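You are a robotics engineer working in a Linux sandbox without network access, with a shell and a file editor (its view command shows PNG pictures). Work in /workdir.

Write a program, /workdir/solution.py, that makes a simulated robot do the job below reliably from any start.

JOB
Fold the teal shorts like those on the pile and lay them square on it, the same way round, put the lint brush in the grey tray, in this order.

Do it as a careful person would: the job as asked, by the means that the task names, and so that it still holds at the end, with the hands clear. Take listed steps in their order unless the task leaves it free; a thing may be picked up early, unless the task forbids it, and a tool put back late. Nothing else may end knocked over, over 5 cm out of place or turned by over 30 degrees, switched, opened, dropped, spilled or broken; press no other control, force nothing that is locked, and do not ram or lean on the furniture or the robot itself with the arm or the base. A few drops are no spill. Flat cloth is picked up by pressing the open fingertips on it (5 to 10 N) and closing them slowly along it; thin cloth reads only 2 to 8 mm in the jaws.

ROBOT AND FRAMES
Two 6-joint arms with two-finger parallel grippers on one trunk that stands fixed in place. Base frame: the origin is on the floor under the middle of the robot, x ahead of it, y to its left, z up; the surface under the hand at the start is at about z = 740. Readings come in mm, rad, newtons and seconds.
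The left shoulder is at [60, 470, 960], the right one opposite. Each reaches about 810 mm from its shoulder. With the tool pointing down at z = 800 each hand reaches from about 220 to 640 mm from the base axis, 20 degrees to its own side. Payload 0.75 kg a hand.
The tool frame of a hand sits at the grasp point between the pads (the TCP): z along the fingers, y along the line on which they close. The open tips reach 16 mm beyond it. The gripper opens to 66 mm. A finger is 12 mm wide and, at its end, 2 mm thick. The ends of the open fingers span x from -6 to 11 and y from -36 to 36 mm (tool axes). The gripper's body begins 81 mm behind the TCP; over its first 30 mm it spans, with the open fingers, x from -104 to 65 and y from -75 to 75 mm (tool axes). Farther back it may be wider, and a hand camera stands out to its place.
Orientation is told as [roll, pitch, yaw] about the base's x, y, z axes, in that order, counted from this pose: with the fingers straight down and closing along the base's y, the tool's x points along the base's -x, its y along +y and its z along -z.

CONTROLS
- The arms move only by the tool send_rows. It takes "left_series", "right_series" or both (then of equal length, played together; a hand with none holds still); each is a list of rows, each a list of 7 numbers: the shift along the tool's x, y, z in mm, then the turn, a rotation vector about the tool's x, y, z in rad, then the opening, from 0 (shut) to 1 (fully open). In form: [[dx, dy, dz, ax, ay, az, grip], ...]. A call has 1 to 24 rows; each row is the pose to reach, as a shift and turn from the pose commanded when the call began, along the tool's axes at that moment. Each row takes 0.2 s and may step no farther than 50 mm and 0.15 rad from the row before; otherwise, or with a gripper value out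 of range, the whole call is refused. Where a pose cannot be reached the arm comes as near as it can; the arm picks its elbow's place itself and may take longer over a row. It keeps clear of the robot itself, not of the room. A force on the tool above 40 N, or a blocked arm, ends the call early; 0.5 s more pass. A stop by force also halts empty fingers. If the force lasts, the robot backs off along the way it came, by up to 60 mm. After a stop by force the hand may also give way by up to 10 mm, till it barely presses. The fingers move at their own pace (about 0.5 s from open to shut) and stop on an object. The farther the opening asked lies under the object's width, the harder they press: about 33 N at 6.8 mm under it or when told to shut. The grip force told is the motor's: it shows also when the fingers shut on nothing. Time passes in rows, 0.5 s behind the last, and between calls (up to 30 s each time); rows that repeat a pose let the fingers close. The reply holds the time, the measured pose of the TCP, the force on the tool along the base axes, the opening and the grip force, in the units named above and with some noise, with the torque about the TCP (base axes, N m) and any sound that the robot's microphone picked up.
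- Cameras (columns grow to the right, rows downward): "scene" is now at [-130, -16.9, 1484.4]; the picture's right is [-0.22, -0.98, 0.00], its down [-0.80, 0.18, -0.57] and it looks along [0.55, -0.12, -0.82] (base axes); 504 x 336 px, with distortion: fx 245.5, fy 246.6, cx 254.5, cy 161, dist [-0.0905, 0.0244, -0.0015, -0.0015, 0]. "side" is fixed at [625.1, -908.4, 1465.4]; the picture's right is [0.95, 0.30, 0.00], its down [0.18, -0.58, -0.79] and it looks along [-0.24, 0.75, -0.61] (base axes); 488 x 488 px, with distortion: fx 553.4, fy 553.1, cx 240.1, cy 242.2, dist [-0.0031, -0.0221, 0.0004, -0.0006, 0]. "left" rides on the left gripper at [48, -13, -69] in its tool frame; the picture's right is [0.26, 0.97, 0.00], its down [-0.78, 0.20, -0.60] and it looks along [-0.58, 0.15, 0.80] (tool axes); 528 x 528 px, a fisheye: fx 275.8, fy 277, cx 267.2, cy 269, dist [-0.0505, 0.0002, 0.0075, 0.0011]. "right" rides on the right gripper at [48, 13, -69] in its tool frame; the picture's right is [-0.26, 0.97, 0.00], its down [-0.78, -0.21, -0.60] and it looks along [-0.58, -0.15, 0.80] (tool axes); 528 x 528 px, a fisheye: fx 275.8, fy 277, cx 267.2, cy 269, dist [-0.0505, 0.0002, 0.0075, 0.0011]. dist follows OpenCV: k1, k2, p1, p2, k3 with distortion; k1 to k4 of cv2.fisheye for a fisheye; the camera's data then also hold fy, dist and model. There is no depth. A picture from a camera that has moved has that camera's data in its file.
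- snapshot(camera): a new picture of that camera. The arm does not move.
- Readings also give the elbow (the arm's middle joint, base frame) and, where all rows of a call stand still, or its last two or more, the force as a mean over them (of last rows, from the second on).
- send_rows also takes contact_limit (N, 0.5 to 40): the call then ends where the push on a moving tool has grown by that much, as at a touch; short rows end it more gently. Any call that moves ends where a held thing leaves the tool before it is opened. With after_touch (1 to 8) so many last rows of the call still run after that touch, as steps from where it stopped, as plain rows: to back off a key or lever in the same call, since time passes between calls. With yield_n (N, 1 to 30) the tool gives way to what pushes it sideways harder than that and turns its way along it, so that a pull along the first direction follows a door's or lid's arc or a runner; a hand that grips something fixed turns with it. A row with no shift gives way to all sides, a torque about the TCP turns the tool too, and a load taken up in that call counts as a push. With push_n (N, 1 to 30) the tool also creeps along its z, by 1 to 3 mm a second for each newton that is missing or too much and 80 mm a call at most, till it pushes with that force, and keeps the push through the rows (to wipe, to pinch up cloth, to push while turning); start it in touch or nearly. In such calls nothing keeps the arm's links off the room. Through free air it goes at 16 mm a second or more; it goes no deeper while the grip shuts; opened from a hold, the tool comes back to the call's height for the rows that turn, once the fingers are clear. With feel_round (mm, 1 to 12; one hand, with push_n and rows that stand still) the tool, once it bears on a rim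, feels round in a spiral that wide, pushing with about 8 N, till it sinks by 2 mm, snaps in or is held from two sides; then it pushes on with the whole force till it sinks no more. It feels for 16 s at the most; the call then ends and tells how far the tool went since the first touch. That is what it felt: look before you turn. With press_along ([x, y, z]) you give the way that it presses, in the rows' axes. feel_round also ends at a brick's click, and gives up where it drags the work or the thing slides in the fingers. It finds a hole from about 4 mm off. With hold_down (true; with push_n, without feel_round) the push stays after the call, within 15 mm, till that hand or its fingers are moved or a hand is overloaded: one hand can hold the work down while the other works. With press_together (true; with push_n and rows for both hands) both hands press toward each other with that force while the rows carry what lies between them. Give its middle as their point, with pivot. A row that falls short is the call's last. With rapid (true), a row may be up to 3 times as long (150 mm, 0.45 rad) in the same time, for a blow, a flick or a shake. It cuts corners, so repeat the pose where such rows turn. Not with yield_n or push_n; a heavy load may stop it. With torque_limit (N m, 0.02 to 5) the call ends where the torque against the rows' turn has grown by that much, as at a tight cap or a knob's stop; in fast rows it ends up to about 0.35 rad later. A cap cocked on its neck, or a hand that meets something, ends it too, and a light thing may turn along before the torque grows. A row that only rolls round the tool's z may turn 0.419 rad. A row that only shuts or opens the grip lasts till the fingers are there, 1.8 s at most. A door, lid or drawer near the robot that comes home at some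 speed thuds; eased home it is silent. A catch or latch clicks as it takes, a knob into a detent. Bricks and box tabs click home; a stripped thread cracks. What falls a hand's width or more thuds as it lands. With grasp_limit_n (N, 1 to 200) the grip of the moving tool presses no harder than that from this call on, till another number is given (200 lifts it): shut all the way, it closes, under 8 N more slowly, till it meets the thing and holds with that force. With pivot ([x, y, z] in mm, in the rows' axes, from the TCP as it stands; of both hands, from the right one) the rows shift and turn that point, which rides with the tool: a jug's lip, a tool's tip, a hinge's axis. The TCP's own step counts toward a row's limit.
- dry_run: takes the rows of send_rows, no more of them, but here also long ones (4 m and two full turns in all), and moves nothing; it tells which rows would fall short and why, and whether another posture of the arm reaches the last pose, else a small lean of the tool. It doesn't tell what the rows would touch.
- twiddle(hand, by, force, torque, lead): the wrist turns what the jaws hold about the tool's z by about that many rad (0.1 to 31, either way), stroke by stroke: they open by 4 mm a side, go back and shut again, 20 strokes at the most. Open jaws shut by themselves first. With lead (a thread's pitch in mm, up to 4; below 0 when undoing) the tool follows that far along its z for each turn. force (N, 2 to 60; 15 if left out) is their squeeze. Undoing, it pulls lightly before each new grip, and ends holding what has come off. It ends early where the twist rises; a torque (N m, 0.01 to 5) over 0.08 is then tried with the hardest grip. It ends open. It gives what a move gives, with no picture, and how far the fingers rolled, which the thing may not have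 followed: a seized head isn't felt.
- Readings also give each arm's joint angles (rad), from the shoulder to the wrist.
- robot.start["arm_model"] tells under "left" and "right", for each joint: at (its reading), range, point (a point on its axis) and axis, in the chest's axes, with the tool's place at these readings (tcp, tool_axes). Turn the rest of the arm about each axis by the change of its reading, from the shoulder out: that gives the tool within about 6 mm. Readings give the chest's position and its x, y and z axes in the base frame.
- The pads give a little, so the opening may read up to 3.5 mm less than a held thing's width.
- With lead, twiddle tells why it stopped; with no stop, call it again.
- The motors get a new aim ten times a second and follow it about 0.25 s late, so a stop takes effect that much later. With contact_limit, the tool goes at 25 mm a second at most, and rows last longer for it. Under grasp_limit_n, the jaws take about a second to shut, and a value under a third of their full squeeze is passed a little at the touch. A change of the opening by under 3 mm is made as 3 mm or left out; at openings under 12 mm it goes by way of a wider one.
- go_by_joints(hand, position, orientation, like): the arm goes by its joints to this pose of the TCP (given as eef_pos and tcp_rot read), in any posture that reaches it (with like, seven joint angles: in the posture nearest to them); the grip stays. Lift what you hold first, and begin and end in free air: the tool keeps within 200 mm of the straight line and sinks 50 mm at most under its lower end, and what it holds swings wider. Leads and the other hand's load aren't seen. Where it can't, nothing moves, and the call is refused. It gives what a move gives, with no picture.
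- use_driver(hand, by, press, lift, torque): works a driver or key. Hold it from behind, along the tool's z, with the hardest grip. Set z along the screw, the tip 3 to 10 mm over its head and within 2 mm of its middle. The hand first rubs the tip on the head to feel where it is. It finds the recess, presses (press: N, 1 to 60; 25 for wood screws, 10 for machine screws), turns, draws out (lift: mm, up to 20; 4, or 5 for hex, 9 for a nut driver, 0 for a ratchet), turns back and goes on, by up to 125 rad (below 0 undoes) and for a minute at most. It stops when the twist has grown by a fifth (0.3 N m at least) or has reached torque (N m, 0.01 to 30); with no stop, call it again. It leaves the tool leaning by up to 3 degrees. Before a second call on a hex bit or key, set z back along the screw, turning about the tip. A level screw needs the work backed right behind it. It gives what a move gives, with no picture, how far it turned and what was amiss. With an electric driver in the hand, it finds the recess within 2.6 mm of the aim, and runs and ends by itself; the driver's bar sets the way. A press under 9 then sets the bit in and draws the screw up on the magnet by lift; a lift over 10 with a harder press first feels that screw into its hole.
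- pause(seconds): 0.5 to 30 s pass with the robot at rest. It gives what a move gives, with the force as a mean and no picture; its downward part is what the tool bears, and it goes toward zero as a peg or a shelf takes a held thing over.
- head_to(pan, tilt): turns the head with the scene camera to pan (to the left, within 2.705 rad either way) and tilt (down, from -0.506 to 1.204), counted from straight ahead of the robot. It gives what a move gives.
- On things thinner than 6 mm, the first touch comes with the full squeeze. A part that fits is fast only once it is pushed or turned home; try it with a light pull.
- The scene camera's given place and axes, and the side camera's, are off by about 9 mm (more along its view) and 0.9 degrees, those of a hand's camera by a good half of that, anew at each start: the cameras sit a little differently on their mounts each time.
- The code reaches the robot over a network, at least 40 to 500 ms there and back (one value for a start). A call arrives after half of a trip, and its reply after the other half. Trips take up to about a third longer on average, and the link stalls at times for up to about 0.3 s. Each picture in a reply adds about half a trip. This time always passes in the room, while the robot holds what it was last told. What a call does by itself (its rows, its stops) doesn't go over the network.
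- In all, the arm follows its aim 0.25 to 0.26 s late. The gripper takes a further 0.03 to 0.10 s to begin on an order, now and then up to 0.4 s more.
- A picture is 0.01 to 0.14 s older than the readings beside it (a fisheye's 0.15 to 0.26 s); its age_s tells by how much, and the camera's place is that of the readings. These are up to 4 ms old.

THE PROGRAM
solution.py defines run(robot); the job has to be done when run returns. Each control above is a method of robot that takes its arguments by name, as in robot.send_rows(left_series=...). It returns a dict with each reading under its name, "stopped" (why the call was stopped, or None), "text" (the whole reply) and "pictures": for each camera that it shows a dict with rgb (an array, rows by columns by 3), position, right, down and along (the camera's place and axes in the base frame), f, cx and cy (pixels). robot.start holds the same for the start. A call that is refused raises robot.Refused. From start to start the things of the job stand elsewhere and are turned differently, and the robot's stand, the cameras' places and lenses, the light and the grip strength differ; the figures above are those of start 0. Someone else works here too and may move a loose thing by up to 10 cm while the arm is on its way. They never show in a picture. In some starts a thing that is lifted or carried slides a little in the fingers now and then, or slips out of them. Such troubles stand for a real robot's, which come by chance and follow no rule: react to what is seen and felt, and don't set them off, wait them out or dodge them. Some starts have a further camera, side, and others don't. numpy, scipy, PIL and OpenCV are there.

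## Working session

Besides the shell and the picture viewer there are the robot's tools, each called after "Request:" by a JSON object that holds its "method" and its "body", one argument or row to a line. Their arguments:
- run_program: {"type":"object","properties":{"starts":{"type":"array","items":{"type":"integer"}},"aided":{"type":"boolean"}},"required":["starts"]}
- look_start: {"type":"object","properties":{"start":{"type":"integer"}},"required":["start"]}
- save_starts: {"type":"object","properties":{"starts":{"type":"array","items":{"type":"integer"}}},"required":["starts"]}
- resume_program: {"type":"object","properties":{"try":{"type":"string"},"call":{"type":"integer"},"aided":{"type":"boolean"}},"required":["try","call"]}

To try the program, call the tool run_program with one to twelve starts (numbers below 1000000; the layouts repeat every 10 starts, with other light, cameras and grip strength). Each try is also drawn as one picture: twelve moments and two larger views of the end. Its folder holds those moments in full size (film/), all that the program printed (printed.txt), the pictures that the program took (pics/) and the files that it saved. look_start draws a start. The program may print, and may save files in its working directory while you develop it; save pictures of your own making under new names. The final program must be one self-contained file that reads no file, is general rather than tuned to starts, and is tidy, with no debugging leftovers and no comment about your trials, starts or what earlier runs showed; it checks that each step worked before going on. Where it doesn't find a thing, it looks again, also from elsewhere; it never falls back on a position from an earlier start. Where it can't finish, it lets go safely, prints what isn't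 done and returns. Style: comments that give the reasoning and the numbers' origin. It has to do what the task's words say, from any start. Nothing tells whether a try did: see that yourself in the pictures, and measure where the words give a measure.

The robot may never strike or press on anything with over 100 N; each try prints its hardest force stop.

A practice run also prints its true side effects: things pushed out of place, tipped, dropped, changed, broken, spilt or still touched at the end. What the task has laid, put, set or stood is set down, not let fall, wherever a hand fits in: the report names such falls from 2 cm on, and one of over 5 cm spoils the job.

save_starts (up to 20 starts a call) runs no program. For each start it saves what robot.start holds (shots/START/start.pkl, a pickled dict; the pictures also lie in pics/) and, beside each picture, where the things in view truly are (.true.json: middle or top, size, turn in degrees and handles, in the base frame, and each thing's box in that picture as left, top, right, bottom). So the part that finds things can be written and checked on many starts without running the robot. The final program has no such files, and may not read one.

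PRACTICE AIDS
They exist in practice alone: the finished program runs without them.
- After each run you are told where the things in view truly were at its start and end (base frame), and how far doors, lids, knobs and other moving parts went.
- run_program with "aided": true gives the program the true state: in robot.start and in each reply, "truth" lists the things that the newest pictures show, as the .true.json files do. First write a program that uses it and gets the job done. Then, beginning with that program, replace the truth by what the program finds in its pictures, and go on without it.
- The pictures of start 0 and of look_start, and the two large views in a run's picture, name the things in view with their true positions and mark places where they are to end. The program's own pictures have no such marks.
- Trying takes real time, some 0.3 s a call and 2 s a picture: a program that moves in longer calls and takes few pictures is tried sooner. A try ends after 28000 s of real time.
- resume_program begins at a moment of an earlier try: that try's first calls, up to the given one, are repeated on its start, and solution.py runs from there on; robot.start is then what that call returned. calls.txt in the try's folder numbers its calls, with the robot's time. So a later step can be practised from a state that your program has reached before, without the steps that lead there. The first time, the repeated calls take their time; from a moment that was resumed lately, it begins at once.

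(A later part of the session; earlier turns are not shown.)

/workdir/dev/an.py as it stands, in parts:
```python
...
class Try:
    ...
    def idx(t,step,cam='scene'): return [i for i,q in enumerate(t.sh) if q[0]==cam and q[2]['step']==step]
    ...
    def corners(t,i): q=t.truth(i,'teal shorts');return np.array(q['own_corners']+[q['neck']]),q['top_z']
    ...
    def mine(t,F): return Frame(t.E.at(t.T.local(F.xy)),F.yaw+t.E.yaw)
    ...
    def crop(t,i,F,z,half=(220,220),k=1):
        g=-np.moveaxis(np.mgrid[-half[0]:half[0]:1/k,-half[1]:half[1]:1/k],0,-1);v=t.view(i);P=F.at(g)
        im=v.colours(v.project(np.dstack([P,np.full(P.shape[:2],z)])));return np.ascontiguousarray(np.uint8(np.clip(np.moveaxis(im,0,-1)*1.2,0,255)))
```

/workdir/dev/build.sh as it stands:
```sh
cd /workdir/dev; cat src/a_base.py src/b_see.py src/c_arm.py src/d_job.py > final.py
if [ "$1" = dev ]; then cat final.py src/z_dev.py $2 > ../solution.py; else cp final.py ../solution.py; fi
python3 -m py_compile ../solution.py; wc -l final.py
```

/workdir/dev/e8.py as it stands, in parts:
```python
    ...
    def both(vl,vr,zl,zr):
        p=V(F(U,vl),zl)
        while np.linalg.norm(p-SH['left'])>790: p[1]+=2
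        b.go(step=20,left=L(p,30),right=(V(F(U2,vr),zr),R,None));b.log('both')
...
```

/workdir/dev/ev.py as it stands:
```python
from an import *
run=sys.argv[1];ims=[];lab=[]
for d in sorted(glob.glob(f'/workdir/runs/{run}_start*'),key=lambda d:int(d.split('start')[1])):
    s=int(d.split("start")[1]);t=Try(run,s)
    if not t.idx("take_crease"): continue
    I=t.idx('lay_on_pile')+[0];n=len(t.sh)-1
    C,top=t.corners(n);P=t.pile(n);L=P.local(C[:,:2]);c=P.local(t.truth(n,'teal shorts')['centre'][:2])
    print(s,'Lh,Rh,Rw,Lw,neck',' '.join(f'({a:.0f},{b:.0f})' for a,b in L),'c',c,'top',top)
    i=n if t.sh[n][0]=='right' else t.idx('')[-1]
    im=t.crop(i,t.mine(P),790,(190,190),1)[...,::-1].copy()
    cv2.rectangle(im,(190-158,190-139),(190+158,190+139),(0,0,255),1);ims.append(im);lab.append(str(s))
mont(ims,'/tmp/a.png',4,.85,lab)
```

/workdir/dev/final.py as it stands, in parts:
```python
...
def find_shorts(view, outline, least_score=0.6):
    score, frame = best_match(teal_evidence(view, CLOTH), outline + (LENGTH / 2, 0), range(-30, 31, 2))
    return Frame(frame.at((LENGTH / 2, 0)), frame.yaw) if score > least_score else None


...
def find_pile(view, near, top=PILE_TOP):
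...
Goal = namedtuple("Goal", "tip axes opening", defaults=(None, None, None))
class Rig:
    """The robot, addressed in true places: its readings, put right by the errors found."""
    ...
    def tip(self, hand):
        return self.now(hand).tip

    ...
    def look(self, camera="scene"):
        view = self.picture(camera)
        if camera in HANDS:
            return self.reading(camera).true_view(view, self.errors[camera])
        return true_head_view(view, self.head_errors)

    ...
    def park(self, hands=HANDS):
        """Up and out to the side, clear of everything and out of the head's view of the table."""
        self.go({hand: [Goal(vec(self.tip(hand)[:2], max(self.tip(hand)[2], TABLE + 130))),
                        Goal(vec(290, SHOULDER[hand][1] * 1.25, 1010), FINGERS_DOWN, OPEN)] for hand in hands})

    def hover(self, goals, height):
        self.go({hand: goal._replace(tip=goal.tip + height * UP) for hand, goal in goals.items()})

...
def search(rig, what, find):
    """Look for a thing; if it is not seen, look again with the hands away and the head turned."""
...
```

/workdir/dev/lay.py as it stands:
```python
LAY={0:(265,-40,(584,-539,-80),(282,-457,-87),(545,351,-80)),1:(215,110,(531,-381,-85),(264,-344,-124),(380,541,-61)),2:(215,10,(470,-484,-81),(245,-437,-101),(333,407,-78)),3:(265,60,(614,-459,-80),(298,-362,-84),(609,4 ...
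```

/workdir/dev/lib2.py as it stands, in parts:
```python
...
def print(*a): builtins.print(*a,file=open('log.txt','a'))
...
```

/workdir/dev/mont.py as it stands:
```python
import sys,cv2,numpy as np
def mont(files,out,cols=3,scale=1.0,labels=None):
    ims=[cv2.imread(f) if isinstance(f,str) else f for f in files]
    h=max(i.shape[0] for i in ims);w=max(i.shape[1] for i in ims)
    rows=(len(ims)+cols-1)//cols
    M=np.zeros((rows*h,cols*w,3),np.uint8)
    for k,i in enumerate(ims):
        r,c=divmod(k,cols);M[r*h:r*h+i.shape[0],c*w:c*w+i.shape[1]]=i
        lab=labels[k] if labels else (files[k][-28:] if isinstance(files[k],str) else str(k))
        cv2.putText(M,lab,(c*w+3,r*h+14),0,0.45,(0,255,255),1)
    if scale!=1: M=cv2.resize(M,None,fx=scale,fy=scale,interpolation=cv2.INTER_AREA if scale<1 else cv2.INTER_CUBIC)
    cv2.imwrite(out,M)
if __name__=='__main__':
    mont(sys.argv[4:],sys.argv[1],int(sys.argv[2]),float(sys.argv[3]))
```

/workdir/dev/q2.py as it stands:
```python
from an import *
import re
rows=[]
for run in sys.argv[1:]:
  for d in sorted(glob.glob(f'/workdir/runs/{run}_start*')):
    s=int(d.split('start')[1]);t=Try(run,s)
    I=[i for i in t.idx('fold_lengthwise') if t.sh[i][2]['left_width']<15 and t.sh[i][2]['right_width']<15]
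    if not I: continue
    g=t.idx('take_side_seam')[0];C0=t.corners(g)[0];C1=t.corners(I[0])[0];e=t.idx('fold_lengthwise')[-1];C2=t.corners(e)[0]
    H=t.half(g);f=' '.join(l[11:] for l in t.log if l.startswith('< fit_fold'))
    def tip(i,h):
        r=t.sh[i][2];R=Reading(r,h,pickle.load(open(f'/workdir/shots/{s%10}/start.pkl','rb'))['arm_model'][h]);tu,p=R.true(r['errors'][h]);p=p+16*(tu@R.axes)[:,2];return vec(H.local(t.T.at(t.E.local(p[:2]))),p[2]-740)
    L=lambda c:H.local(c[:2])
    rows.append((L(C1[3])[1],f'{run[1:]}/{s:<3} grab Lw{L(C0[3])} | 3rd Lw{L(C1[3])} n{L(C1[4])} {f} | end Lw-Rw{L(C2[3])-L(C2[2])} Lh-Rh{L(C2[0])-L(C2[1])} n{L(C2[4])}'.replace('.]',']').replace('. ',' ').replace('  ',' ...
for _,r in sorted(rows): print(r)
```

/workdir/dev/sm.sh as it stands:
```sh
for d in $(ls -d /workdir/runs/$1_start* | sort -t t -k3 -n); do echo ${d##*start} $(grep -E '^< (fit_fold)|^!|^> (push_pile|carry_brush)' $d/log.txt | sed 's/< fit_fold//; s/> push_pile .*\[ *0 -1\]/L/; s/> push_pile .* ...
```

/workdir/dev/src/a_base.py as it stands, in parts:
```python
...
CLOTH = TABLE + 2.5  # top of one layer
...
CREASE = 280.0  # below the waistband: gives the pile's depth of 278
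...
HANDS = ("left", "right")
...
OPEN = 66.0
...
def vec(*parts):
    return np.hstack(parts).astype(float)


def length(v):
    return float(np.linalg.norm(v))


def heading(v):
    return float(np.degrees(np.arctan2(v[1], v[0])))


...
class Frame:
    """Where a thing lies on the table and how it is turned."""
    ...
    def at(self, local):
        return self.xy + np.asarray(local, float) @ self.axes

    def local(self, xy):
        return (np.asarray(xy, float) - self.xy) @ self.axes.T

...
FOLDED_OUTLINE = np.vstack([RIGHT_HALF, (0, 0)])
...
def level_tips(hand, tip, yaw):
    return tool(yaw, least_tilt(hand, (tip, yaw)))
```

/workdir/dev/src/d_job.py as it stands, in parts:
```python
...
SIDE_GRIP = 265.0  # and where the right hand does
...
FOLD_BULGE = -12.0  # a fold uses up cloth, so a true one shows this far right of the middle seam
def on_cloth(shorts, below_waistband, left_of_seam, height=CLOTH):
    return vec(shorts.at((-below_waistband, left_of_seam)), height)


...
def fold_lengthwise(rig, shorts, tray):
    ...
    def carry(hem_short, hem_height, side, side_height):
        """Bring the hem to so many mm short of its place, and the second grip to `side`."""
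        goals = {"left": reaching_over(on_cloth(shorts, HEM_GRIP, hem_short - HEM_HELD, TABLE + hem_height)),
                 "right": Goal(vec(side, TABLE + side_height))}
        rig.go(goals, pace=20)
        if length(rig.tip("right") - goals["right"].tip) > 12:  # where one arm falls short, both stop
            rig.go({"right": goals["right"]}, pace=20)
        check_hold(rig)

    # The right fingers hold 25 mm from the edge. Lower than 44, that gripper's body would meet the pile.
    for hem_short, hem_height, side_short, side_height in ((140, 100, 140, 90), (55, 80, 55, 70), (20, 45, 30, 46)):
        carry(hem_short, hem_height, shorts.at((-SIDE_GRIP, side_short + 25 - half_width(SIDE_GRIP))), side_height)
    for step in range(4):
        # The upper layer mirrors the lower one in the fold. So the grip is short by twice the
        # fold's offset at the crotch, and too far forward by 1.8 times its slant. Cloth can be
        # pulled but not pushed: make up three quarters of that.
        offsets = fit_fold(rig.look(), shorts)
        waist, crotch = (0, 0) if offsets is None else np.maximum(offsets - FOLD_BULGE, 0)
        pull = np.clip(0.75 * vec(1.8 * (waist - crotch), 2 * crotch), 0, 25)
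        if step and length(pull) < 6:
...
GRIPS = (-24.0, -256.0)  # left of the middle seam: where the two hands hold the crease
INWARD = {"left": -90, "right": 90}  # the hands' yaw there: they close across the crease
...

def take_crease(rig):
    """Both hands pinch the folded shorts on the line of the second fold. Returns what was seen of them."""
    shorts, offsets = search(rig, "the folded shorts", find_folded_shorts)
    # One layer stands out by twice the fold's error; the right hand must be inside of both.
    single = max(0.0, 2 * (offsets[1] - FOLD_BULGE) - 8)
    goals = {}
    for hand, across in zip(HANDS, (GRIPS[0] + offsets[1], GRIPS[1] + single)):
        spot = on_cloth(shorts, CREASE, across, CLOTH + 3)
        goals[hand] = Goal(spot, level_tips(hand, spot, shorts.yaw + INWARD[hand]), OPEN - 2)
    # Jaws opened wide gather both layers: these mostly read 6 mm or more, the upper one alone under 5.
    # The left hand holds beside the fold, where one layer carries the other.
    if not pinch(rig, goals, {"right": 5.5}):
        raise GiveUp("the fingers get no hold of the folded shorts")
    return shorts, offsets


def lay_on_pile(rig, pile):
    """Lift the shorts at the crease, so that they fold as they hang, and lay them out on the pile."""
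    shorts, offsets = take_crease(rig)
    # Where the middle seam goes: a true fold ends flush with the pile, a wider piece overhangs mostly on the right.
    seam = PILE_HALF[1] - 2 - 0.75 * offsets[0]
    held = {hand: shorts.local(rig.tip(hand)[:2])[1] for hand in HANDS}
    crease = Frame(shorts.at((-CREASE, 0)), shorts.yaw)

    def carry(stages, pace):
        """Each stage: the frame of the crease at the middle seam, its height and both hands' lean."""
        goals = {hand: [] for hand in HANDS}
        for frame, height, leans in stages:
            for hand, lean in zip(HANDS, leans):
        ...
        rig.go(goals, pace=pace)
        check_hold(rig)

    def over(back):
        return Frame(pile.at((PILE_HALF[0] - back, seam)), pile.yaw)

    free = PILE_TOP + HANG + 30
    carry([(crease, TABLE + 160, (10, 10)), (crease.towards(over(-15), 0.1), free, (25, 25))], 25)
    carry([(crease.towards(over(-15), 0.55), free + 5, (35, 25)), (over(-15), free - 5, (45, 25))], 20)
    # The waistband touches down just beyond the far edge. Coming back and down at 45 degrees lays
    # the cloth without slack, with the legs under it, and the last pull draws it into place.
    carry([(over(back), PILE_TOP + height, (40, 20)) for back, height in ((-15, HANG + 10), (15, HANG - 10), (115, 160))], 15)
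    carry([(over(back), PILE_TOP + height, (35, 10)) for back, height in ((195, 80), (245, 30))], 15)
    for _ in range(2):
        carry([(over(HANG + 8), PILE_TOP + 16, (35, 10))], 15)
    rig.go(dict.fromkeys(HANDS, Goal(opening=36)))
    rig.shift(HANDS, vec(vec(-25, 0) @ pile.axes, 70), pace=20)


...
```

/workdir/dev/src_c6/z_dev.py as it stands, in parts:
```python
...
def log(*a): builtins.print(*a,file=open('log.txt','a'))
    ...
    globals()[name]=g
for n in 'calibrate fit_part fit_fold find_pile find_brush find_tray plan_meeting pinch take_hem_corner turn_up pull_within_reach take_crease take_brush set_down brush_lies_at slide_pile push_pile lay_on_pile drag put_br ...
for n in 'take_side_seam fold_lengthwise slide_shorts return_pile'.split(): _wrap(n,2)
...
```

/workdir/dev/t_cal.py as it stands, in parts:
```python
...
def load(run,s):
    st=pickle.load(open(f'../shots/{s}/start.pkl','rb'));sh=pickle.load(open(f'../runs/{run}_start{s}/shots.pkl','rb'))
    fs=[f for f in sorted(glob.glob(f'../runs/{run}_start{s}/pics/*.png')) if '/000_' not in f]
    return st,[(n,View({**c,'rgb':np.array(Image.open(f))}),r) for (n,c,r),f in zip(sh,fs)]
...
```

```bash
cd /workdir/dev; python3 - <<'E'
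def sub(f,a,b):
    s=open(f).read();assert s.count(a)==1,(f,a,s.count(a));open(f,'w').write(s.replace(a,b))
D='src/d_job.py'
sub(D,'(20, 45, 30, 46)):\n        carry(hem_short, hem_height, shorts.at((-SIDE_GRIP, side_short','(20, 45, 35, 46)):\n        carry(hem_short, hem_height, shorts.at((3 - SIDE_GRIP, side_short')
sub(D,'PILE_HALF[1] - 2 - 0.75','PILE_HALF[1] - 0.75')
s=open(D).read()
a=s.index('def take_crease(');b=s.index('    # Jaws opened wide gather')
s=s[:a]+'''def take_crease(rig):
    """Both hands pinch the folded shorts on the line of the second fold. Returns what was seen of them."""
    for _ in range(3):
        shorts, offsets = search(rig, "the folded shorts", find_folded_shorts)
        # One layer stands out by twice the fold's error; the right hand must be inside of both.
        single = max(0.0, 2 * (offsets[1] - FOLD_BULGE) - 8)
        goals = {}
        for hand, across in zip(HANDS, (GRIPS[0] + offsets[1], GRIPS[1] + single)):
            spot = on_cloth(shorts, CREASE, across, CLOTH + 3)
            goals[hand] = Goal(spot, level_tips(hand, spot, shorts.yaw + INWARD[hand]), OPEN - 2)
        rig.hover(goals, 60)
        seen = find_shorts(rig.look(), FOLDED_OUTLINE, 0.3) or shorts
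        if length(seen.at((-CREASE, 0)) - shorts.at((-CREASE, 0))) < 25:
            break
        rig.park()  # they were moved while the hands were on their way
'''+s[b:]
open(D,'w').write(s)
sub(D,'''(45, 25))], 20)
''','''(45, 25))], 20)
    seen = find_pile(rig.look(), pile.xy)
    if seen and length(seen.xy - pile.xy) > 12:  # it has been moved meanwhile
        pile = seen
''')
sub('src/z_dev.py',"'calibrate fit_part","'calibrate find_shorts fit_part")
E
sh build.sh dev
```

```text
1173 final.py
```

Request:
{"method": "run_program", "body": {
  "starts": [210,211,212,213,214,215,216,217,218,219],
  "aided": true
}}

```text
start 210: the program ran to its end; ended at 303 s after 204 calls; force stops 0; side effects: none; picture: runs/027_start210/film.png
truly, at the start (base frame, mm): teal shorts middle [503.0, -40.0, 743.0], its own corners (two of the hem, then the upper outer ends) [[265.0, 277.0, 746.0], [265.0, -357.0, 746.0], [744.0, -239.0, 747.0], [744.0, 154.0, 751.0]], the middle of its top edge [745.0, -40.0, 742.0], 100% lying open; lint brush middle [282.0, -457.0, 751.0], turned -87.0 degrees; spare tray top [545.0, 351.0, 744.0], turned -80.0 degrees; grey tray middle [545.0, 351.0, 754.0], turned -80.0 degrees
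truly, at the end (base frame, mm): teal shorts middle [557.0, -508.0, 781.0], its own corners (two of the hem, then the upper outer ends) [[638.0, -646.0, 774.0], [680.0, -655.0, 770.0], [728.0, -525.0, 775.0], [713.0, -521.0, 797.0]], the middle of its top edge [671.0, -338.0, 785.0], 32% lying open; lint brush middle [549.0, 352.0, 755.0], turned -172.0 degrees; spare tray top [544.0, 353.0, 744.0], turned -81.0 degrees; flow valve middle [110.0, 740.0, 761.0], turned 0.0 degrees; flow valve middle [60.0, 740.0, 761.0], turned 0.0 degrees; folded teal shorts middle [578.0, -531.0, 764.0], turned -77.0 degrees; folded teal shorts middle [571.0, -529.0, 748.0], turned -79.0 degrees; valve block middle [60.0, 740.0, 747.0], turned 0.0 degrees; flow valve middle [10.0, 740.0, 761.0], turned 0.0 degrees; grey tray middle [544.0, 353.0, 754.0], turned -81.0 degrees

start 211: the program ran to its end; ended at 340 s after 187 calls; force stops 0; side effects: none; picture: runs/027_start211/film.png
truly, at the start (base frame, mm): teal shorts middle [453.0, 110.0, 743.0], its own corners (two of the hem, then the upper outer ends) [[215.0, 427.0, 746.0], [215.0, -207.0, 746.0], [694.0, -89.0, 747.0], [694.0, 304.0, 751.0]], the middle of its top edge [695.0, 110.0, 742.0], 100% lying open; lint brush middle [264.0, -344.0, 751.0], turned -124.0 degrees; spare tray top [380.0, 541.0, 744.0], turned -61.0 degrees; grey tray middle [380.0, 541.0, 754.0], turned -61.0 degrees
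truly, at the end (base frame, mm): teal shorts middle [498.0, -349.0, 781.0], its own corners (two of the hem, then the upper outer ends) [[565.0, -520.0, 775.0], [604.0, -503.0, 779.0], [667.0, -380.0, 776.0], [662.0, -373.0, 790.0]], the middle of its top edge [632.0, -188.0, 785.0], 32% lying open; lint brush middle [385.0, 532.0, 755.0], turned -151.0 degrees; spare tray top [377.0, 539.0, 744.0], turned -61.0 degrees; grey tray middle [377.0, 539.0, 754.0], turned -61.0 degrees; folded teal shorts middle [523.0, -368.0, 764.0], turned -80.0 degrees; folded teal shorts middle [516.0, -365.0, 748.0], turned -83.0 degrees

start 212: the program ran to its end; ended at 292 s after 205 calls; force stops 0; side effects: none; picture: runs/027_start212/film.png
truly, at the start (base frame, mm): teal shorts middle [453.0, 10.0, 743.0], its own corners (two of the hem, then the upper outer ends) [[215.0, 327.0, 746.0], [215.0, -307.0, 746.0], [694.0, -189.0, 747.0], [694.0, 204.0, 751.0]], the middle of its top edge [695.0, 10.0, 742.0], 100% lying open; lint brush middle [245.0, -437.0, 751.0], turned -101.0 degrees; spare tray top [333.0, 407.0, 744.0], turned -78.0 degrees; grey tray middle [333.0, 407.0, 754.0], turned -78.0 degrees
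truly, at the end (base frame, mm): teal shorts middle [446.0, -458.0, 782.0], its own corners (two of the hem, then the upper outer ends) [[513.0, -596.0, 773.0], [571.0, -598.0, 780.0], [619.0, -465.0, 776.0], [594.0, -498.0, 783.0]], the middle of its top edge [565.0, -305.0, 797.0], 32% lying open; lint brush middle [340.0, 409.0, 755.0], turned -168.0 degrees; spare tray top [333.0, 407.0, 744.0], turned -78.0 degrees; grey tray middle [333.0, 407.0, 754.0], turned -78.0 degrees; folded teal shorts middle [479.0, -482.0, 764.0], turned -79.0 degrees; folded teal shorts middle [472.0, -479.0, 748.0], turned -81.0 degrees; flow valve middle [60.0, 790.0, 761.0], turned 0.0 degrees; flow valve middle [10.0, 790.0, 761.0], turned 0.0 degrees; valve block middle [10.0, 790.0, 747.0], turned 0.0 degrees

start 213: the program ran to its end; ended at 356 s after 213 calls; force stops 0; side effects: none; picture: runs/027_start213/film.png
truly, at the start (base frame, mm): teal shorts middle [503.0, 60.0, 743.0], its own corners (two of the hem, then the upper outer ends) [[265.0, 377.0, 746.0], [265.0, -257.0, 746.0], [745.0, -138.0, 747.0], [744.0, 255.0, 751.0]], the middle of its top edge [745.0, 60.0, 742.0], 100% lying open; lint brush middle [298.0, -362.0, 751.0], turned -84.0 degrees; spare tray top [609.0, 457.0, 744.0], turned -57.0 degrees
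truly, at the end (base frame, mm): teal shorts middle [575.0, -452.0, 781.0], its own corners (two of the hem, then the upper outer ends) [[649.0, -614.0, 761.0], [683.0, -609.0, 776.0], [749.0, -451.0, 774.0], [740.0, -473.0, 784.0]], the middle of its top edge [696.0, -283.0, 795.0], 33% lying open; lint brush middle [617.0, 459.0, 755.0], turned -147.0 degrees; spare tray top [609.0, 457.0, 744.0], turned -57.0 degrees; flow valve middle [110.0, 840.0, 761.0], turned 0.0 degrees; folded teal shorts middle [600.0, -461.0, 764.0], turned -77.0 degrees; folded teal shorts middle [592.0, -456.0, 748.0], turned -79.0 degrees; flow valve middle [60.0, 840.0, 761.0], turned 0.0 degrees; grey tray middle [609.0, 457.0, 754.0], turned -57.0 degrees; valve block middle [60.0, 840.0, 747.0], turned 0.0 degrees

start 214: the program ran to its end; ended at 294 s after 198 calls; force stops 0; side effects: none; picture: runs/027_start214/film.png
truly, at the start (base frame, mm): teal shorts middle [453.0, 110.0, 743.0], its own corners (two of the hem, then the upper outer ends) [[215.0, 427.0, 746.0], [215.0, -207.0, 746.0], [694.0, -89.0, 747.0], [694.0, 304.0, 751.0]], the middle of its top edge [695.0, 110.0, 742.0], 100% lying open; lint brush middle [282.0, -419.0, 751.0], turned -90.0 degrees; spare tray top [467.0, 529.0, 744.0], turned -90.0 degrees; grey tray middle [467.0, 529.0, 754.0], turned -90.0 degrees
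truly, at the end (base frame, mm): teal shorts middle [526.0, -384.0, 782.0], its own corners (two of the hem, then the upper outer ends) [[594.0, -543.0, 773.0], [642.0, -535.0, 777.0], [697.0, -399.0, 774.0], [686.0, -409.0, 788.0]], the middle of its top edge [649.0, -222.0, 795.0], 32% lying open; lint brush middle [480.0, 525.0, 755.0], turned -180.0 degrees; spare tray top [467.0, 529.0, 744.0], turned -90.0 degrees; grey tray middle [467.0, 529.0, 754.0], turned -90.0 degrees; folded teal shorts middle [553.0, -400.0, 764.0], turned -76.0 degrees; folded teal shorts middle [547.0, -397.0, 748.0], turned -79.0 degrees

start 215: the program ran to its end; ended at 355 s after 209 calls; force stops 0; side effects: none; picture: runs/027_start215/film.png
truly, at the start (base frame, mm): teal shorts middle [503.0, 60.0, 743.0], its own corners (two of the hem, then the upper outer ends) [[265.0, 377.0, 746.0], [265.0, -257.0, 746.0], [744.0, -139.0, 747.0], [744.0, 254.0, 751.0]], the middle of its top edge [745.0, 60.0, 742.0], 100% lying open; lint brush middle [354.0, -441.0, 751.0], turned -128.0 degrees; spare tray top [560.0, 508.0, 744.0], turned -60.0 degrees
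truly, at the end (base frame, mm): teal shorts middle [606.0, -427.0, 781.0], its own corners (two of the hem, then the upper outer ends) [[670.0, -580.0, 773.0], [732.0, -567.0, 779.0], [775.0, -434.0, 774.0], [765.0, -451.0, 785.0]], the middle of its top edge [722.0, -262.0, 793.0], 32% lying open; lint brush middle [561.0, 504.0, 755.0], turned -149.0 degrees; spare tray top [560.0, 508.0, 744.0], turned -60.0 degrees; grey tray middle [560.0, 508.0, 754.0], turned -60.0 degrees; flow valve middle [110.0, 840.0, 761.0], turned 0.0 degrees; valve block middle [60.0, 840.0, 747.0], turned 0.0 degrees

start 216: the program ran to its end; ended at 275 s after 201 calls; force stops 0; side effects: none; picture: runs/027_start216/film.png
truly, at the start (base frame, mm): teal shorts middle [453.0, 60.0, 743.0], its own corners (two of the hem, then the upper outer ends) [[215.0, 377.0, 746.0], [215.0, -257.0, 746.0], [695.0, -138.0, 747.0], [694.0, 255.0, 751.0]], the middle of its top edge [695.0, 60.0, 742.0], 100% lying open; lint brush middle [250.0, -435.0, 751.0], turned -86.0 degrees; spare tray top [540.0, 490.0, 744.0], turned -68.0 degrees; grey tray middle [540.0, 490.0, 754.0], turned -68.0 degrees
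truly, at the end (base frame, mm): teal shorts middle [473.0, -406.0, 781.0], its own corners (two of the hem, then the upper outer ends) [[517.0, -569.0, 773.0], [565.0, -570.0, 779.0], [636.0, -451.0, 774.0], [627.0, -455.0, 791.0]], the middle of its top edge [620.0, -262.0, 787.0], 32% lying open; lint brush middle [548.0, 487.0, 755.0], turned -158.0 degrees; spare tray top [540.0, 490.0, 744.0], turned -68.0 degrees; folded teal shorts middle [490.0, -435.0, 764.0], turned -90.0 degrees; folded teal shorts middle [485.0, -432.0, 748.0], turned -93.0 degrees; grey tray middle [540.0, 490.0, 754.0], turned -68.0 degrees; flow valve middle [60.0, 840.0, 761.0], turned 0.0 degrees

start 217: the program ran to its end; ended at 292 s after 211 calls; force stops 0; side effects: none; picture: runs/027_start217/film.png
truly, at the start (base frame, mm): teal shorts middle [503.0, 110.0, 743.0], its own corners (two of the hem, then the upper outer ends) [[265.0, 427.0, 746.0], [265.0, -207.0, 746.0], [744.0, -89.0, 747.0], [744.0, 304.0, 751.0]], the middle of its top edge [745.0, 110.0, 742.0], 100% lying open; lint brush middle [387.0, -326.0, 751.0], turned -112.0 degrees; spare tray top [441.0, 556.0, 744.0], turned -104.0 degrees; grey tray middle [441.0, 556.0, 754.0], turned -104.0 degrees
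truly, at the end (base frame, mm): teal shorts middle [588.0, -385.0, 781.0], its own corners (two of the hem, then the upper outer ends) [[648.0, -555.0, 773.0], [686.0, -543.0, 783.0], [759.0, -404.0, 774.0], [745.0, -424.0, 782.0]], the middle of its top edge [721.0, -232.0, 796.0], 33% lying open; lint brush middle [449.0, 550.0, 755.0], turned 165.0 degrees; spare tray top [441.0, 556.0, 744.0], turned -104.0 degrees; grey tray middle [441.0, 556.0, 754.0], turned -104.0 degrees

start 218: the program ran to its end; ended at 286 s after 186 calls; force stops 0; side effects: none; picture: runs/027_start218/film.png
truly, at the start (base frame, mm): teal shorts middle [453.0, 110.0, 743.0], its own corners (two of the hem, then the upper outer ends) [[215.0, 427.0, 746.0], [215.0, -207.0, 746.0], [694.0, -89.0, 747.0], [694.0, 304.0, 751.0]], the middle of its top edge [695.0, 110.0, 742.0], 100% lying open; lint brush middle [285.0, -400.0, 751.0], turned -69.0 degrees; spare tray top [408.0, 530.0, 744.0], turned -116.0 degrees; grey tray middle [408.0, 530.0, 754.0], turned -116.0 degrees
truly, at the end (base frame, mm): teal shorts middle [549.0, -340.0, 781.0], its own corners (two of the hem, then the upper outer ends) [[570.0, -520.0, 764.0], [604.0, -522.0, 776.0], [709.0, -400.0, 774.0], [699.0, -402.0, 790.0]], the middle of its top edge [713.0, -212.0, 792.0], 32% lying open; lint brush middle [418.0, 526.0, 755.0], turned 155.0 degrees; spare tray top [408.0, 530.0, 744.0], turned -116.0 degrees; grey tray middle [408.0, 530.0, 754.0], turned -116.0 degrees

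start 219: the program ran to its end; ended at 280 s after 203 calls; force stops 0; side effects: none; picture: runs/027_start219/film.png
truly, at the start (base frame, mm): teal shorts middle [453.0, 10.0, 743.0], its own corners (two of the hem, then the upper outer ends) [[215.0, 327.0, 746.0], [215.0, -307.0, 746.0], [694.0, -189.0, 747.0], [694.0, 204.0, 751.0]], the middle of its top edge [695.0, 10.0, 742.0], 100% lying open; lint brush middle [284.0, -496.0, 751.0], turned -77.0 degrees; spare tray top [377.0, 450.0, 744.0], turned -90.0 degrees; grey tray middle [377.0, 450.0, 754.0], turned -90.0 degrees
truly, at the end (base frame, mm): teal shorts middle [526.0, -470.0, 781.0], its own corners (two of the hem, then the upper outer ends) [[615.0, -612.0, 773.0], [653.0, -610.0, 777.0], [695.0, -475.0, 775.0], [688.0, -484.0, 789.0]], the middle of its top edge [636.0, -299.0, 789.0], 32% lying open; lint brush middle [385.0, 449.0, 755.0], turned -179.0 degrees; spare tray top [377.0, 450.0, 744.0], turned -90.0 degrees; grey tray middle [377.0, 450.0, 754.0], turned -90.0 degrees; folded teal shorts middle [551.0, -493.0, 764.0], turned -75.0 degrees; folded teal shorts middle [544.0, -491.0, 748.0], turned -77.0 degrees
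```

```bash
cd /workdir/dev && python3 ev.py 027; sh sm.sh 027; python3 q2.py 027 | sed 's/grab.*| end//' | sort | tr '\n' ';'; echo; cat ../runs/027*/printed.txt; for d in ../runs/027_*; do echo $(sed -n '/> lay_on_pile/,/< lay_on_pile/p' $d/log.txt | grep -E '^(> lay|< fi(nd|t_part))' | sed 's/^. [a-z_]* *//'); done
```

```text
210 Lh,Rh,Rw,Lw,neck (33,-126) (71,-144) (148,-28) (134,-21) (134,167) c [-15.  27.] top 803.0
211 Lh,Rh,Rw,Lw,neck (15,-157) (56,-147) (140,-37) (136,-29) (139,158) c [-21.  23.] top 806.0
212 Lh,Rh,Rw,Lw,neck (12,-118) (68,-131) (141,-10) (110,-38) (118,157) c [-28.  30.] top 810.0
213 Lh,Rh,Rw,Lw,neck (13,-160) (48,-163) (147,-24) (134,-43) (134,152) c [-22.  14.] top 803.0
214 Lh,Rh,Rw,Lw,neck (5,-149) (54,-153) (140,-34) (127,-41) (136,149) c [-22.  22.] top 813.0
215 Lh,Rh,Rw,Lw,neck (1,-146) (64,-150) (140,-32) (126,-46) (134,147) c [-21.  18.] top 809.0
216 Lh,Rh,Rw,Lw,neck (27,-134) (75,-135) (146,-16) (137,-20) (130,173) c [-17.  29.] top 806.0
217 Lh,Rh,Rw,Lw,neck (12,-156) (51,-150) (145,-24) (128,-42) (134,152) c [-21.  22.] top 814.0
218 Lh,Rh,Rw,Lw,neck (13,-157) (47,-157) (143,-28) (133,-31) (134,160) c [-20.  21.] top 805.0
219 Lh,Rh,Rw,Lw,neck (31,-132) (68,-139) (144,-20) (135,-27) (132,165) c [-18.  29.] top 808.0
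210 [93.8 95.9] [-8.9 -7.5] [ -8.7 -13.9] [-15.7 -7.7] [-8.1 2. ] L L N Br Bl l7.6/22 r9.6/29
211 [101. 100.1] [95.1 98.7] [-11.8 -7.6] [-12.5 -17.5] [-17.2 -9.2] [-12.5 -2.8] L Br Bl l7.0/13 r8.9/31
212 [81.3 95.8] [-14.4 -10.5] [-14.1 -24. ] [-14.6 -14.1] [-16.9 -5.9] L L Br Bl l7.4/26 r7.0/28
213 [101.2 101.3] [94.1 98.5] [ -9.2 -13.2] [ -9.7 -14.6] [-6.2 -6.6] [-11.5 -5.8] L L N Br Bl l7.4/17 r8.1/16
214 [90. 96.3] [-10.5 -5.1] [-14.8 -12.3] [-13.7 -8.2] [-16.1 -3.3] L Br ! set_down Stopped('stopped in ! carry_brush Stopped('stopped Br N Bl l7.6/27 r7.6/28
215 [97.9 98. ] [94.6 95.9] [-12.8 -10.2] [-13.1 -15.5] [-10.1 -6.4] Br [-12.1 -5.7] L N L Br Bl l7.6/20 r7.6/21
216 [97.4 97.1] [90.7 94.4] [-11. -8.] [-12.2 -17.8] [-15.6 -11.2] [-13.6 -4.4] L L Br N Bl l7.2/19 r7.2/29
217 [83.4 89.3] [-13.9 -6.8] [-14.9 -15.1] [-11.6 -7.3] Br [-14.5 -6.8] L N L Br Bl l7.8/21 r7.4/18
218 [115.5 112.3] [ 98. 103.6] [ 93.5 102.4] [-11.8 -10.1] [-12.2 -15.5] [-9.8 -8. ] [-12.3 -6. ] L N Br Bl l7.2/28 r7.6/26
219 [98.6 97.5] [96. 96.5] [91.1 94.4] [-12.8 -6.2] [-14.6 -10.4] [-12.4 -8.4] [-15.9 -2.5] L L Br Bl l7.5/17 r10.8/24
27/210  Lw-Rw[-5 11] Lh-Rh[19 10] n[-8 -4];27/211  Lw-Rw[-6 4] Lh-Rh[22 -5] n[-9 -7];27/212  Lw-Rw[-13 -3] Lh-Rh[-1 9] n[-11 -13];27/213  Lw-Rw[-10 -7] Lh-Rh[23 0] n[-3 -13];27/214  Lw-Rw[-3 -1] Lh-Rh[19 3] n[-4 -11];27/215  Lw-Rw[-7 -2] Lh-Rh[10 -4] n[-2 -12];27/216  Lw-Rw[-3 7] Lh-Rh[24 -1] n[-7 -6];27/217  Lw-Rw[-9 -9] Lh-Rh[12 5] n[-4 -18];27/218  Lw-Rw[-8 -2] Lh-Rh[16 5] n[-5 -12];27/219  Lw-Rw[-5 0] Lh-Rh[17 -1] n[-1 -11];
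F(448,-235,16.4) F(702,240,-4.0) F(688,245,-2.8) F(699,237,-4.0) F(448,-235,16.4)
F(480,-209,12.1) F(691,273,-2.0) F(683,285,-0.3) F(691,273,-2.0) F(480,-209,12.1)
F(434,-213,10.7) F(721,282,-2.0) F(715,297,0.0) F(721,282,-2.0) F(434,-213,10.7)
F(456,-224,16.8) F(735,276,-4.0) F(730,286,-2.6) F(735,276,-4.0) F(456,-224,16.8)
F(449,-241,15.6) F(703,278,0.0) F(692,275,-0.2) F(700,264,-2.0) F(449,-240,15.4)
F(448,-232,15.2) F(747,273,-4.0) F(745,277,-3.5) F(747,273,-4.0) F(449,-232,15.2)
F(430,-196,2.2) F(709,282,-2.0) F(700,296,0.3) F(706,282,-2.0) F(430,-196,2.2)
F(432,-204,4.5) F(745,291,-2.0) F(743,297,-1.0) F(745,291,-2.0) F(432,-204,4.5)
F(440,-197,2.5) F(705,279,-4.0) F(694,278,-4.3) F(708,265,-6.0) F(440,-197,2.4)
F(453,-238,17.5) F(697,275,0.0) F(688,273,-0.5) F(700,264,-2.0) F(453,-238,17.5)
```

View /tmp/a.png

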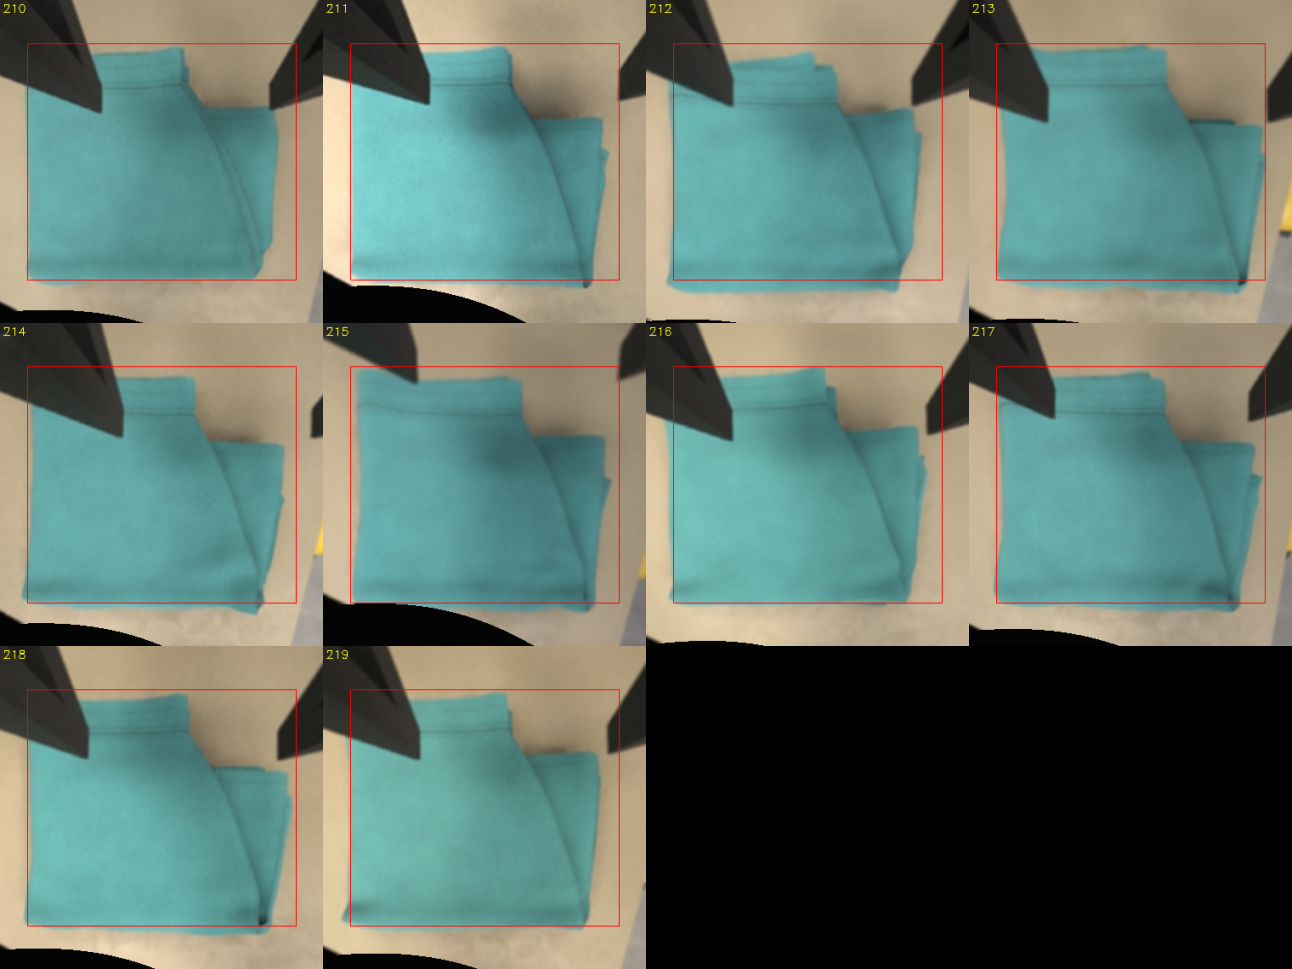

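```bash
cd /workdir/dev && cat > q8.py <<'E'
from an import *
import re
for run in sys.argv[1:]:
  for d in sorted(glob.glob(f'/workdir/runs/{run}_start*')):
    s=int(d.split('start')[1]);t=Try(run,s);i0=t.idx('take_crease')[0];i1=t.idx('lay_on_pile')[-1]+1 if t.idx('lay_on_pile') else t.idx('take_crease')[-1]+1;n=len(t.sh)-1
    P0=t.pile(i0);P1=t.pile(n);C0=P0.local(t.corners(i1)[0][:,:2]);C1=P1.local(t.corners(n)[0][:,:2])
    e=[float(x) for x in re.findall(r'-?\d+\.?\d*',[l for l in t.log if l.startswith('> lay_on_pile')][0])];M=t.mine(P0)
    k=[l for l in t.log if l.startswith('< take_crease')][0];q=[float(x) for x in re.findall(r'-?\d+\.?\d*',k)];S=Frame(q[:2],q[2])
    B=S.local([t.mine(Frame(c[:2],0)).xy for c in t.corners(i0)[0]])
    print(s,'pile err',M.local(e[:2]),round(e[2]-M.yaw,1),'| before Rw,Lw,n',B[2],B[3],B[4],'off',q[3:],'| laid',C0[2],C0[3],C0[4],'| push',C1[2]-C0[2],C1[4]-C0[4])
E
python3 q8.py 027 023 | sed 's/\.\]/]/g; s/\. / /g; s/  */ /g; s/\[ /[/g'
```

```text
210 pile err [-83 320] 6.1 | before Rw,Lw,n [-8 -206] [-13 -194] [0 -10] off [-8.1, 2.0] | laid [66 310] [51 318] [34 504] | push [82 -338] [100 -337]
211 pile err [-31 185] 7.6 | before Rw,Lw,n [-10 -207] [-17 -201] [-5 -15] off [-12.5, -2.8] | laid [108 168] [103 176] [82 361] | push [32 -205] [57 -203]
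212 pile err [-1 272] 1.4 | before Rw,Lw,n [-12 -205] [-27 -207] [-9 -19] off [-16.9, -5.9] | laid [140 269] [110 241] [114 436] | push [1 -279] [5 -278]
213 pile err [-109 258] 6.7 | before Rw,Lw,n [-7 -202] [-19 -208] [-2 -16] off [-11.5, -5.8] | laid [37 264] [26 243] [3 436] | push [110 -287] [131 -284]
214 pile err [-89 194] 6.0 | before Rw,Lw,n [-15 -205] [-18 -205] [-7 -15] off [-16.1, -3.3] | laid [50 177] [38 169] [27 359] | push [90 -211] [109 -209]
215 pile err [-153 244] 2.8 | before Rw,Lw,n [-9 -203] [-15 -205] [-3 -15] off [-12.1, -5.7] | laid [-13 219] [-26 206] [-25 400] | push [153 -252] [159 -253]
216 pile err [-98 234] 7.2 | before Rw,Lw,n [-14 -206] [-18 -199] [-9 -13] off [-13.6, -4.4] | laid [43 240] [36 235] [5 424] | push [103 -256] [125 -251]
217 pile err [-195 203] 2.1 | before Rw,Lw,n [-10 -202] [-20 -210] [-6 -19] off [-14.5, -6.8] | laid [-55 187] [-71 170] [-69 363] | push [200 -211] [204 -211]
218 pile err [-164 158] 11.6 | before Rw,Lw,n [-8 -203] [-17 -205] [-4 -16] off [-12.3, -6.0] | laid [-21 162] [-29 157] [-66 344] | push [164 -190] [200 -184]
219 pile err [-57 278] 5.6 | before Rw,Lw,n [-11 -205] [-16 -204] [-4 -15] off [-15.9, -2.5] | laid [82 274] [74 266] [56 458] | push [62 -294] [77 -293]
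200 pile err [-82 321] 6.4 | before Rw,Lw,n [-16 -212] [-13 -200] [-4 -17] off [-15.6, -4.9] | laid [66 315] [53 308] [34 499] | push [82 -338] [100 -336]
201 pile err [-27 187] 8.7 | before Rw,Lw,n [-14 -207] [-18 -205] [-4 -17] off [-16.7, -2.2] | laid [110 175] [106 180] [80 365] | push [28 -211] [57 -209]
202 pile err [10 294] 2.0 | before Rw,Lw,n [-21 -211] [-10 -175] [-10 -13] off [-3.0, 1.4] | laid [153 275] [150 306] [134 473] | push [-7 -304] [-1 -304]
203 pile err [-99 257] 7.2 | before Rw,Lw,n [-11 -209] [-13 -204] [-2 -16] off [-13.5, -1.9] | laid [39 243] [35 253] [9 437] | push [97 -283] [122 -281]
204 pile err [-82 234] 1.4 | before Rw,Lw,n [-8 -202] [-16 -206] [-2 -16] off [-11.3, -3.0] | laid [53 242] [39 244] [11 429] | push [83 -247] [90 -250]
205 pile err [-158 246] 2.2 | before Rw,Lw,n [-11 -205] [-16 -190] [-6 -9] off [-4.5, -0.3] | laid [-20 233] [-26 247] [-39 431] | push [159 -254] [164 -253]
206 pile err [-92 231] 7.4 | before Rw,Lw,n [-4 -203] [-19 -195] [-1 -18] off [-10.5, -10.5] | laid [51 229] [43 221] [16 411] | push [91 -256] [113 -253]
207 pile err [-202 197] 2.4 | before Rw,Lw,n [-10 -202] [-18 -208] [-5 -16] off [-12.0, -6.2] | laid [-63 190] [-79 161] [-80 357] | push [202 -207] [208 -206]
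208 pile err [-159 165] 7.9 | before Rw,Lw,n [-11 -207] [-18 -204] [-5 -16] off [-15.8, -4.0] | laid [-9 160] [-24 156] [-47 344] | push [164 -187] [189 -184]
209 pile err [-65 281] 5.4 | before Rw,Lw,n [-9 -201] [-12 -202] [-2 -12] off [-9.2, -4.0] | laid [78 275] [66 262] [54 455] | push [61 -298] [75 -297]
```

```bash
cd /workdir/dev && cat > q8.py <<'E'
from an import *
import re
R=[]
for run in sys.argv[1:]:
  for d in sorted(glob.glob(f'/workdir/runs/{run}_start*')):
    s=int(d.split('start')[1]);t=Try(run,s);i0=t.idx('take_crease')[0];i1=max(t.idx('lay_on_pile')+t.idx('take_crease'))+1;n=len(t.sh)-1
    e=[float(x) for x in re.findall(r'-?\d+\.?\d*',[l for l in t.log if l.startswith('> lay_on_pile')][0])]
    P1=t.pile(n);C0=Frame(e[:2],e[2]).local([t.mine(Frame(c[:2],0)).xy for c in t.corners(i1)[0]]);C1=P1.local(t.corners(n)[0][:,:2])
    k=[l for l in t.log if l.startswith('< take_crease')][0];q=[float(x) for x in re.findall(r'-?\d+\.?\d*',k)];S=Frame(q[:2],q[2])
    B=S.local([t.mine(Frame(c[:2],0)).xy for c in t.corners(i0)[0]])
    print(s,'before Lw,n',B[3],B[4],'off',q[3:],'| laid Lw,n',C0[3],C0[4],'| end-laid',C1[3]-C0[3],C1[4]-C0[4]);R.append(vec(B[3],B[4],C0[3],C0[4],C1[3]-C0[3],C1[4]-C0[4]))
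np.set_printoptions(precision=1);print(np.mean(R,0),np.std(R,0))
E
python3 q8.py 027 023 | sed 's/\.\]/]/g; s/\. / /g; s/  */ /g; s/\[ /[/g'
```

```text
210 before Lw,n [-13 -194] [0 -10] off [-8.1, 2.0] | laid Lw,n [133 -16] [136 171] | end-laid [1 -5] [-2 -3]
211 before Lw,n [-17 -201] [-5 -15] off [-12.5, -2.8] | laid Lw,n [132 -27] [136 160] | end-laid [4 -3] [3 -2]
212 before Lw,n [-27 -207] [-9 -19] off [-16.9, -5.9] | laid Lw,n [110 -34] [118 161] | end-laid [-0 -4] [0 -4]
213 before Lw,n [-19 -208] [-2 -16] off [-11.5, -5.8] | laid Lw,n [132 -31] [132 163] | end-laid [1 -12] [2 -12]
214 before Lw,n [-18 -205] [-7 -15] off [-16.1, -3.3] | laid Lw,n [124 -38] [133 152] | end-laid [3 -3] [4 -3]
215 before Lw,n [-15 -205] [-3 -15] off [-12.1, -5.7] | laid Lw,n [125 -44] [135 149] | end-laid [2 -2] [-1 -2]
216 before Lw,n [-18 -199] [-9 -13] off [-13.6, -4.4] | laid Lw,n [132 -16] [126 175] | end-laid [5 -4] [4 -2]
217 before Lw,n [-20 -210] [-6 -19] off [-14.5, -6.8] | laid Lw,n [123 -38] [132 155] | end-laid [5 -3] [3 -3]
218 before Lw,n [-17 -205] [-4 -16] off [-12.3, -6.0] | laid Lw,n [132 -28] [134 163] | end-laid [1 -3] [0 -3]
219 before Lw,n [-16 -204] [-4 -15] off [-15.9, -2.5] | laid Lw,n [129 -24] [130 169] | end-laid [5 -3] [3 -4]
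200 before Lw,n [-13 -200] [-4 -17] off [-15.6, -4.9] | laid Lw,n [133 -27] [135 164] | end-laid [2 -2] [-1 -2]
201 before Lw,n [-18 -205] [-4 -17] off [-16.7, -2.2] | laid Lw,n [131 -27] [133 160] | end-laid [5 -4] [4 -4]
202 before Lw,n [-10 -175] [-10 -13] off [-3.0, 1.4] | laid Lw,n [140 7] [130 174] | end-laid [5 -4] [3 -5]
203 before Lw,n [-13 -204] [-2 -16] off [-13.5, -1.9] | laid Lw,n [133 -21] [130 165] | end-laid [-0 -9] [1 -9]
204 before Lw,n [-16 -206] [-2 -16] off [-11.3, -3.0] | laid Lw,n [121 6] [97 192] | end-laid [3 -12] [3 -13]
205 before Lw,n [-16 -190] [-6 -9] off [-4.5, -0.3] | laid Lw,n [132 -4] [126 180] | end-laid [0 -3] [-1 -3]
206 before Lw,n [-19 -195] [-1 -18] off [-10.5, -10.5] | laid Lw,n [132 -28] [130 164] | end-laid [0 -7] [-1 -6]
207 before Lw,n [-18 -208] [-5 -16] off [-12.0, -6.2] | laid Lw,n [121 -42] [129 154] | end-laid [1 -4] [-1 -3]
208 before Lw,n [-18 -204] [-5 -16] off [-15.8, -4.0] | laid Lw,n [133 -28] [135 161] | end-laid [9 -2] [7 -2]
209 before Lw,n [-12 -202] [-2 -12] off [-9.2, -4.0] | laid Lw,n [128 -31] [134 162] | end-laid [-3 -4] [-5 -4]
[-16.6 -201.3 -4.5 -15.2 128.8 -24.5 129.5 164.7 2.5 -4.6 1.1 -4.4] [3.6 7.6 2.7 2.6 6.4 13.8 8.5 9.8 2.6 3 2.7 3.1]
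```

```bash
cd /workdir/dev && cat > q9.py <<'E'
from an import *
import re
def tips(t,k):
    o={}
    for l in t.log[:k]:
        m=re.match(r' +\[[\d.]+\] ([lr]) \d+ P? *\[([^\]]*)\]',l)
        if m: o[m.group(1)]=vec([float(x) for x in m.group(2).split()])
    return o
def hf(o): return Frame(o['l'][:2],heading(o['l']-o['r'])-90)
ims=[]
for a in sys.argv[1:]:
    run,s=a.split('/');t=Try(run,int(s))
    i=t.idx('take_crease')[-1];r=t.sh[i][2];rig=Rig.__new__(Rig);rig.reply=r;rig.errors=r['errors'];rig.opening=dict.fromkeys(HANDS,0)
    rig.robot=type('R',(),{'start':pickle.load(open(f'/workdir/shots/{int(s)%10}/start.pkl','rb'))})
    o0={h[0]:rig.tip(h) for h in HANDS};k=[j for j,l in enumerate(t.log) if l.startswith('< lay_on_pile')][0];o1=tips(t,k-4)
    i1=max(t.idx('lay_on_pile')+t.idx('take_crease'))+1
    M=lambda i:[t.mine(Frame(c[:2],0)).xy for c in t.corners(i)[0]]
    A=hf(o0).local(M(i));B=hf(o1).local(M(i1))
    print(s,'pinched Rw,Lw,n',A[2],A[3],A[4],'laid-pinched',B[2]-A[2],B[3]-A[3],B[4]-A[4],'z',o0['l'][2].round(),o0['r'][2].round(),'span',round(length(o0['l']-o0['r'])),round(length(o1['l']-o1['r'])))
    F=hf(o0);im=t.crop(i,Frame(F.at((80,-110)),F.yaw),750,(210,200),1)[...,::-1].copy();ims.append(im)
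mont(ims,'/tmp/a.png',4,.8,sys.argv[1:])
E
python3 q9.py 024/204 025/205 026/120 026/130 026/132 026/202 026/204 026/205| sed 's/\.\]/]/g; s/\. / /g; s/  */ /g; s/\[ /[/g'
```

```text
204 pinched Rw,Lw,n [248 -141] [239 -150] [218 40] laid-pinched [5 5] [0 16] [-3 12] z 755.0 754.0 span 222 220
205 pinched Rw,Lw,n [257 -165] [249 -153] [247 31] laid-pinched [1 5] [1 5] [-2 6] z 754.0 753.0 span 214 211
120 pinched Rw,Lw,n [259 -168] [239 -177] [251 14] laid-pinched [4 5] [2 -0] [0 3] z 756.0 749.0 span 211 211
130 pinched Rw,Lw,n [258 -176] [240 -187] [253 4] laid-pinched [4 1] [2 3] [1 3] z 758.0 746.0 span 213 211
132 pinched Rw,Lw,n [246 -168] [230 -185] [245 8] laid-pinched [4 3] [5 2] [5 4] z 757.0 752.0 span 217 215
202 pinched Rw,Lw,n [262 -154] [238 -181] [251 9] laid-pinched [8 17] [-0 2] [-3 5] z 753.0 749.0 span 215 213
204 pinched Rw,Lw,n [270 -160] [240 -182] [251 8] laid-pinched [5 3] [2 2] [1 6] z 756.0 751.0 span 214 212
205 pinched Rw,Lw,n [250 -174] [239 -185] [251 5] laid-pinched [3 8] [-2 0] [-1 5] z 753.0 751.0 span 218 217
```

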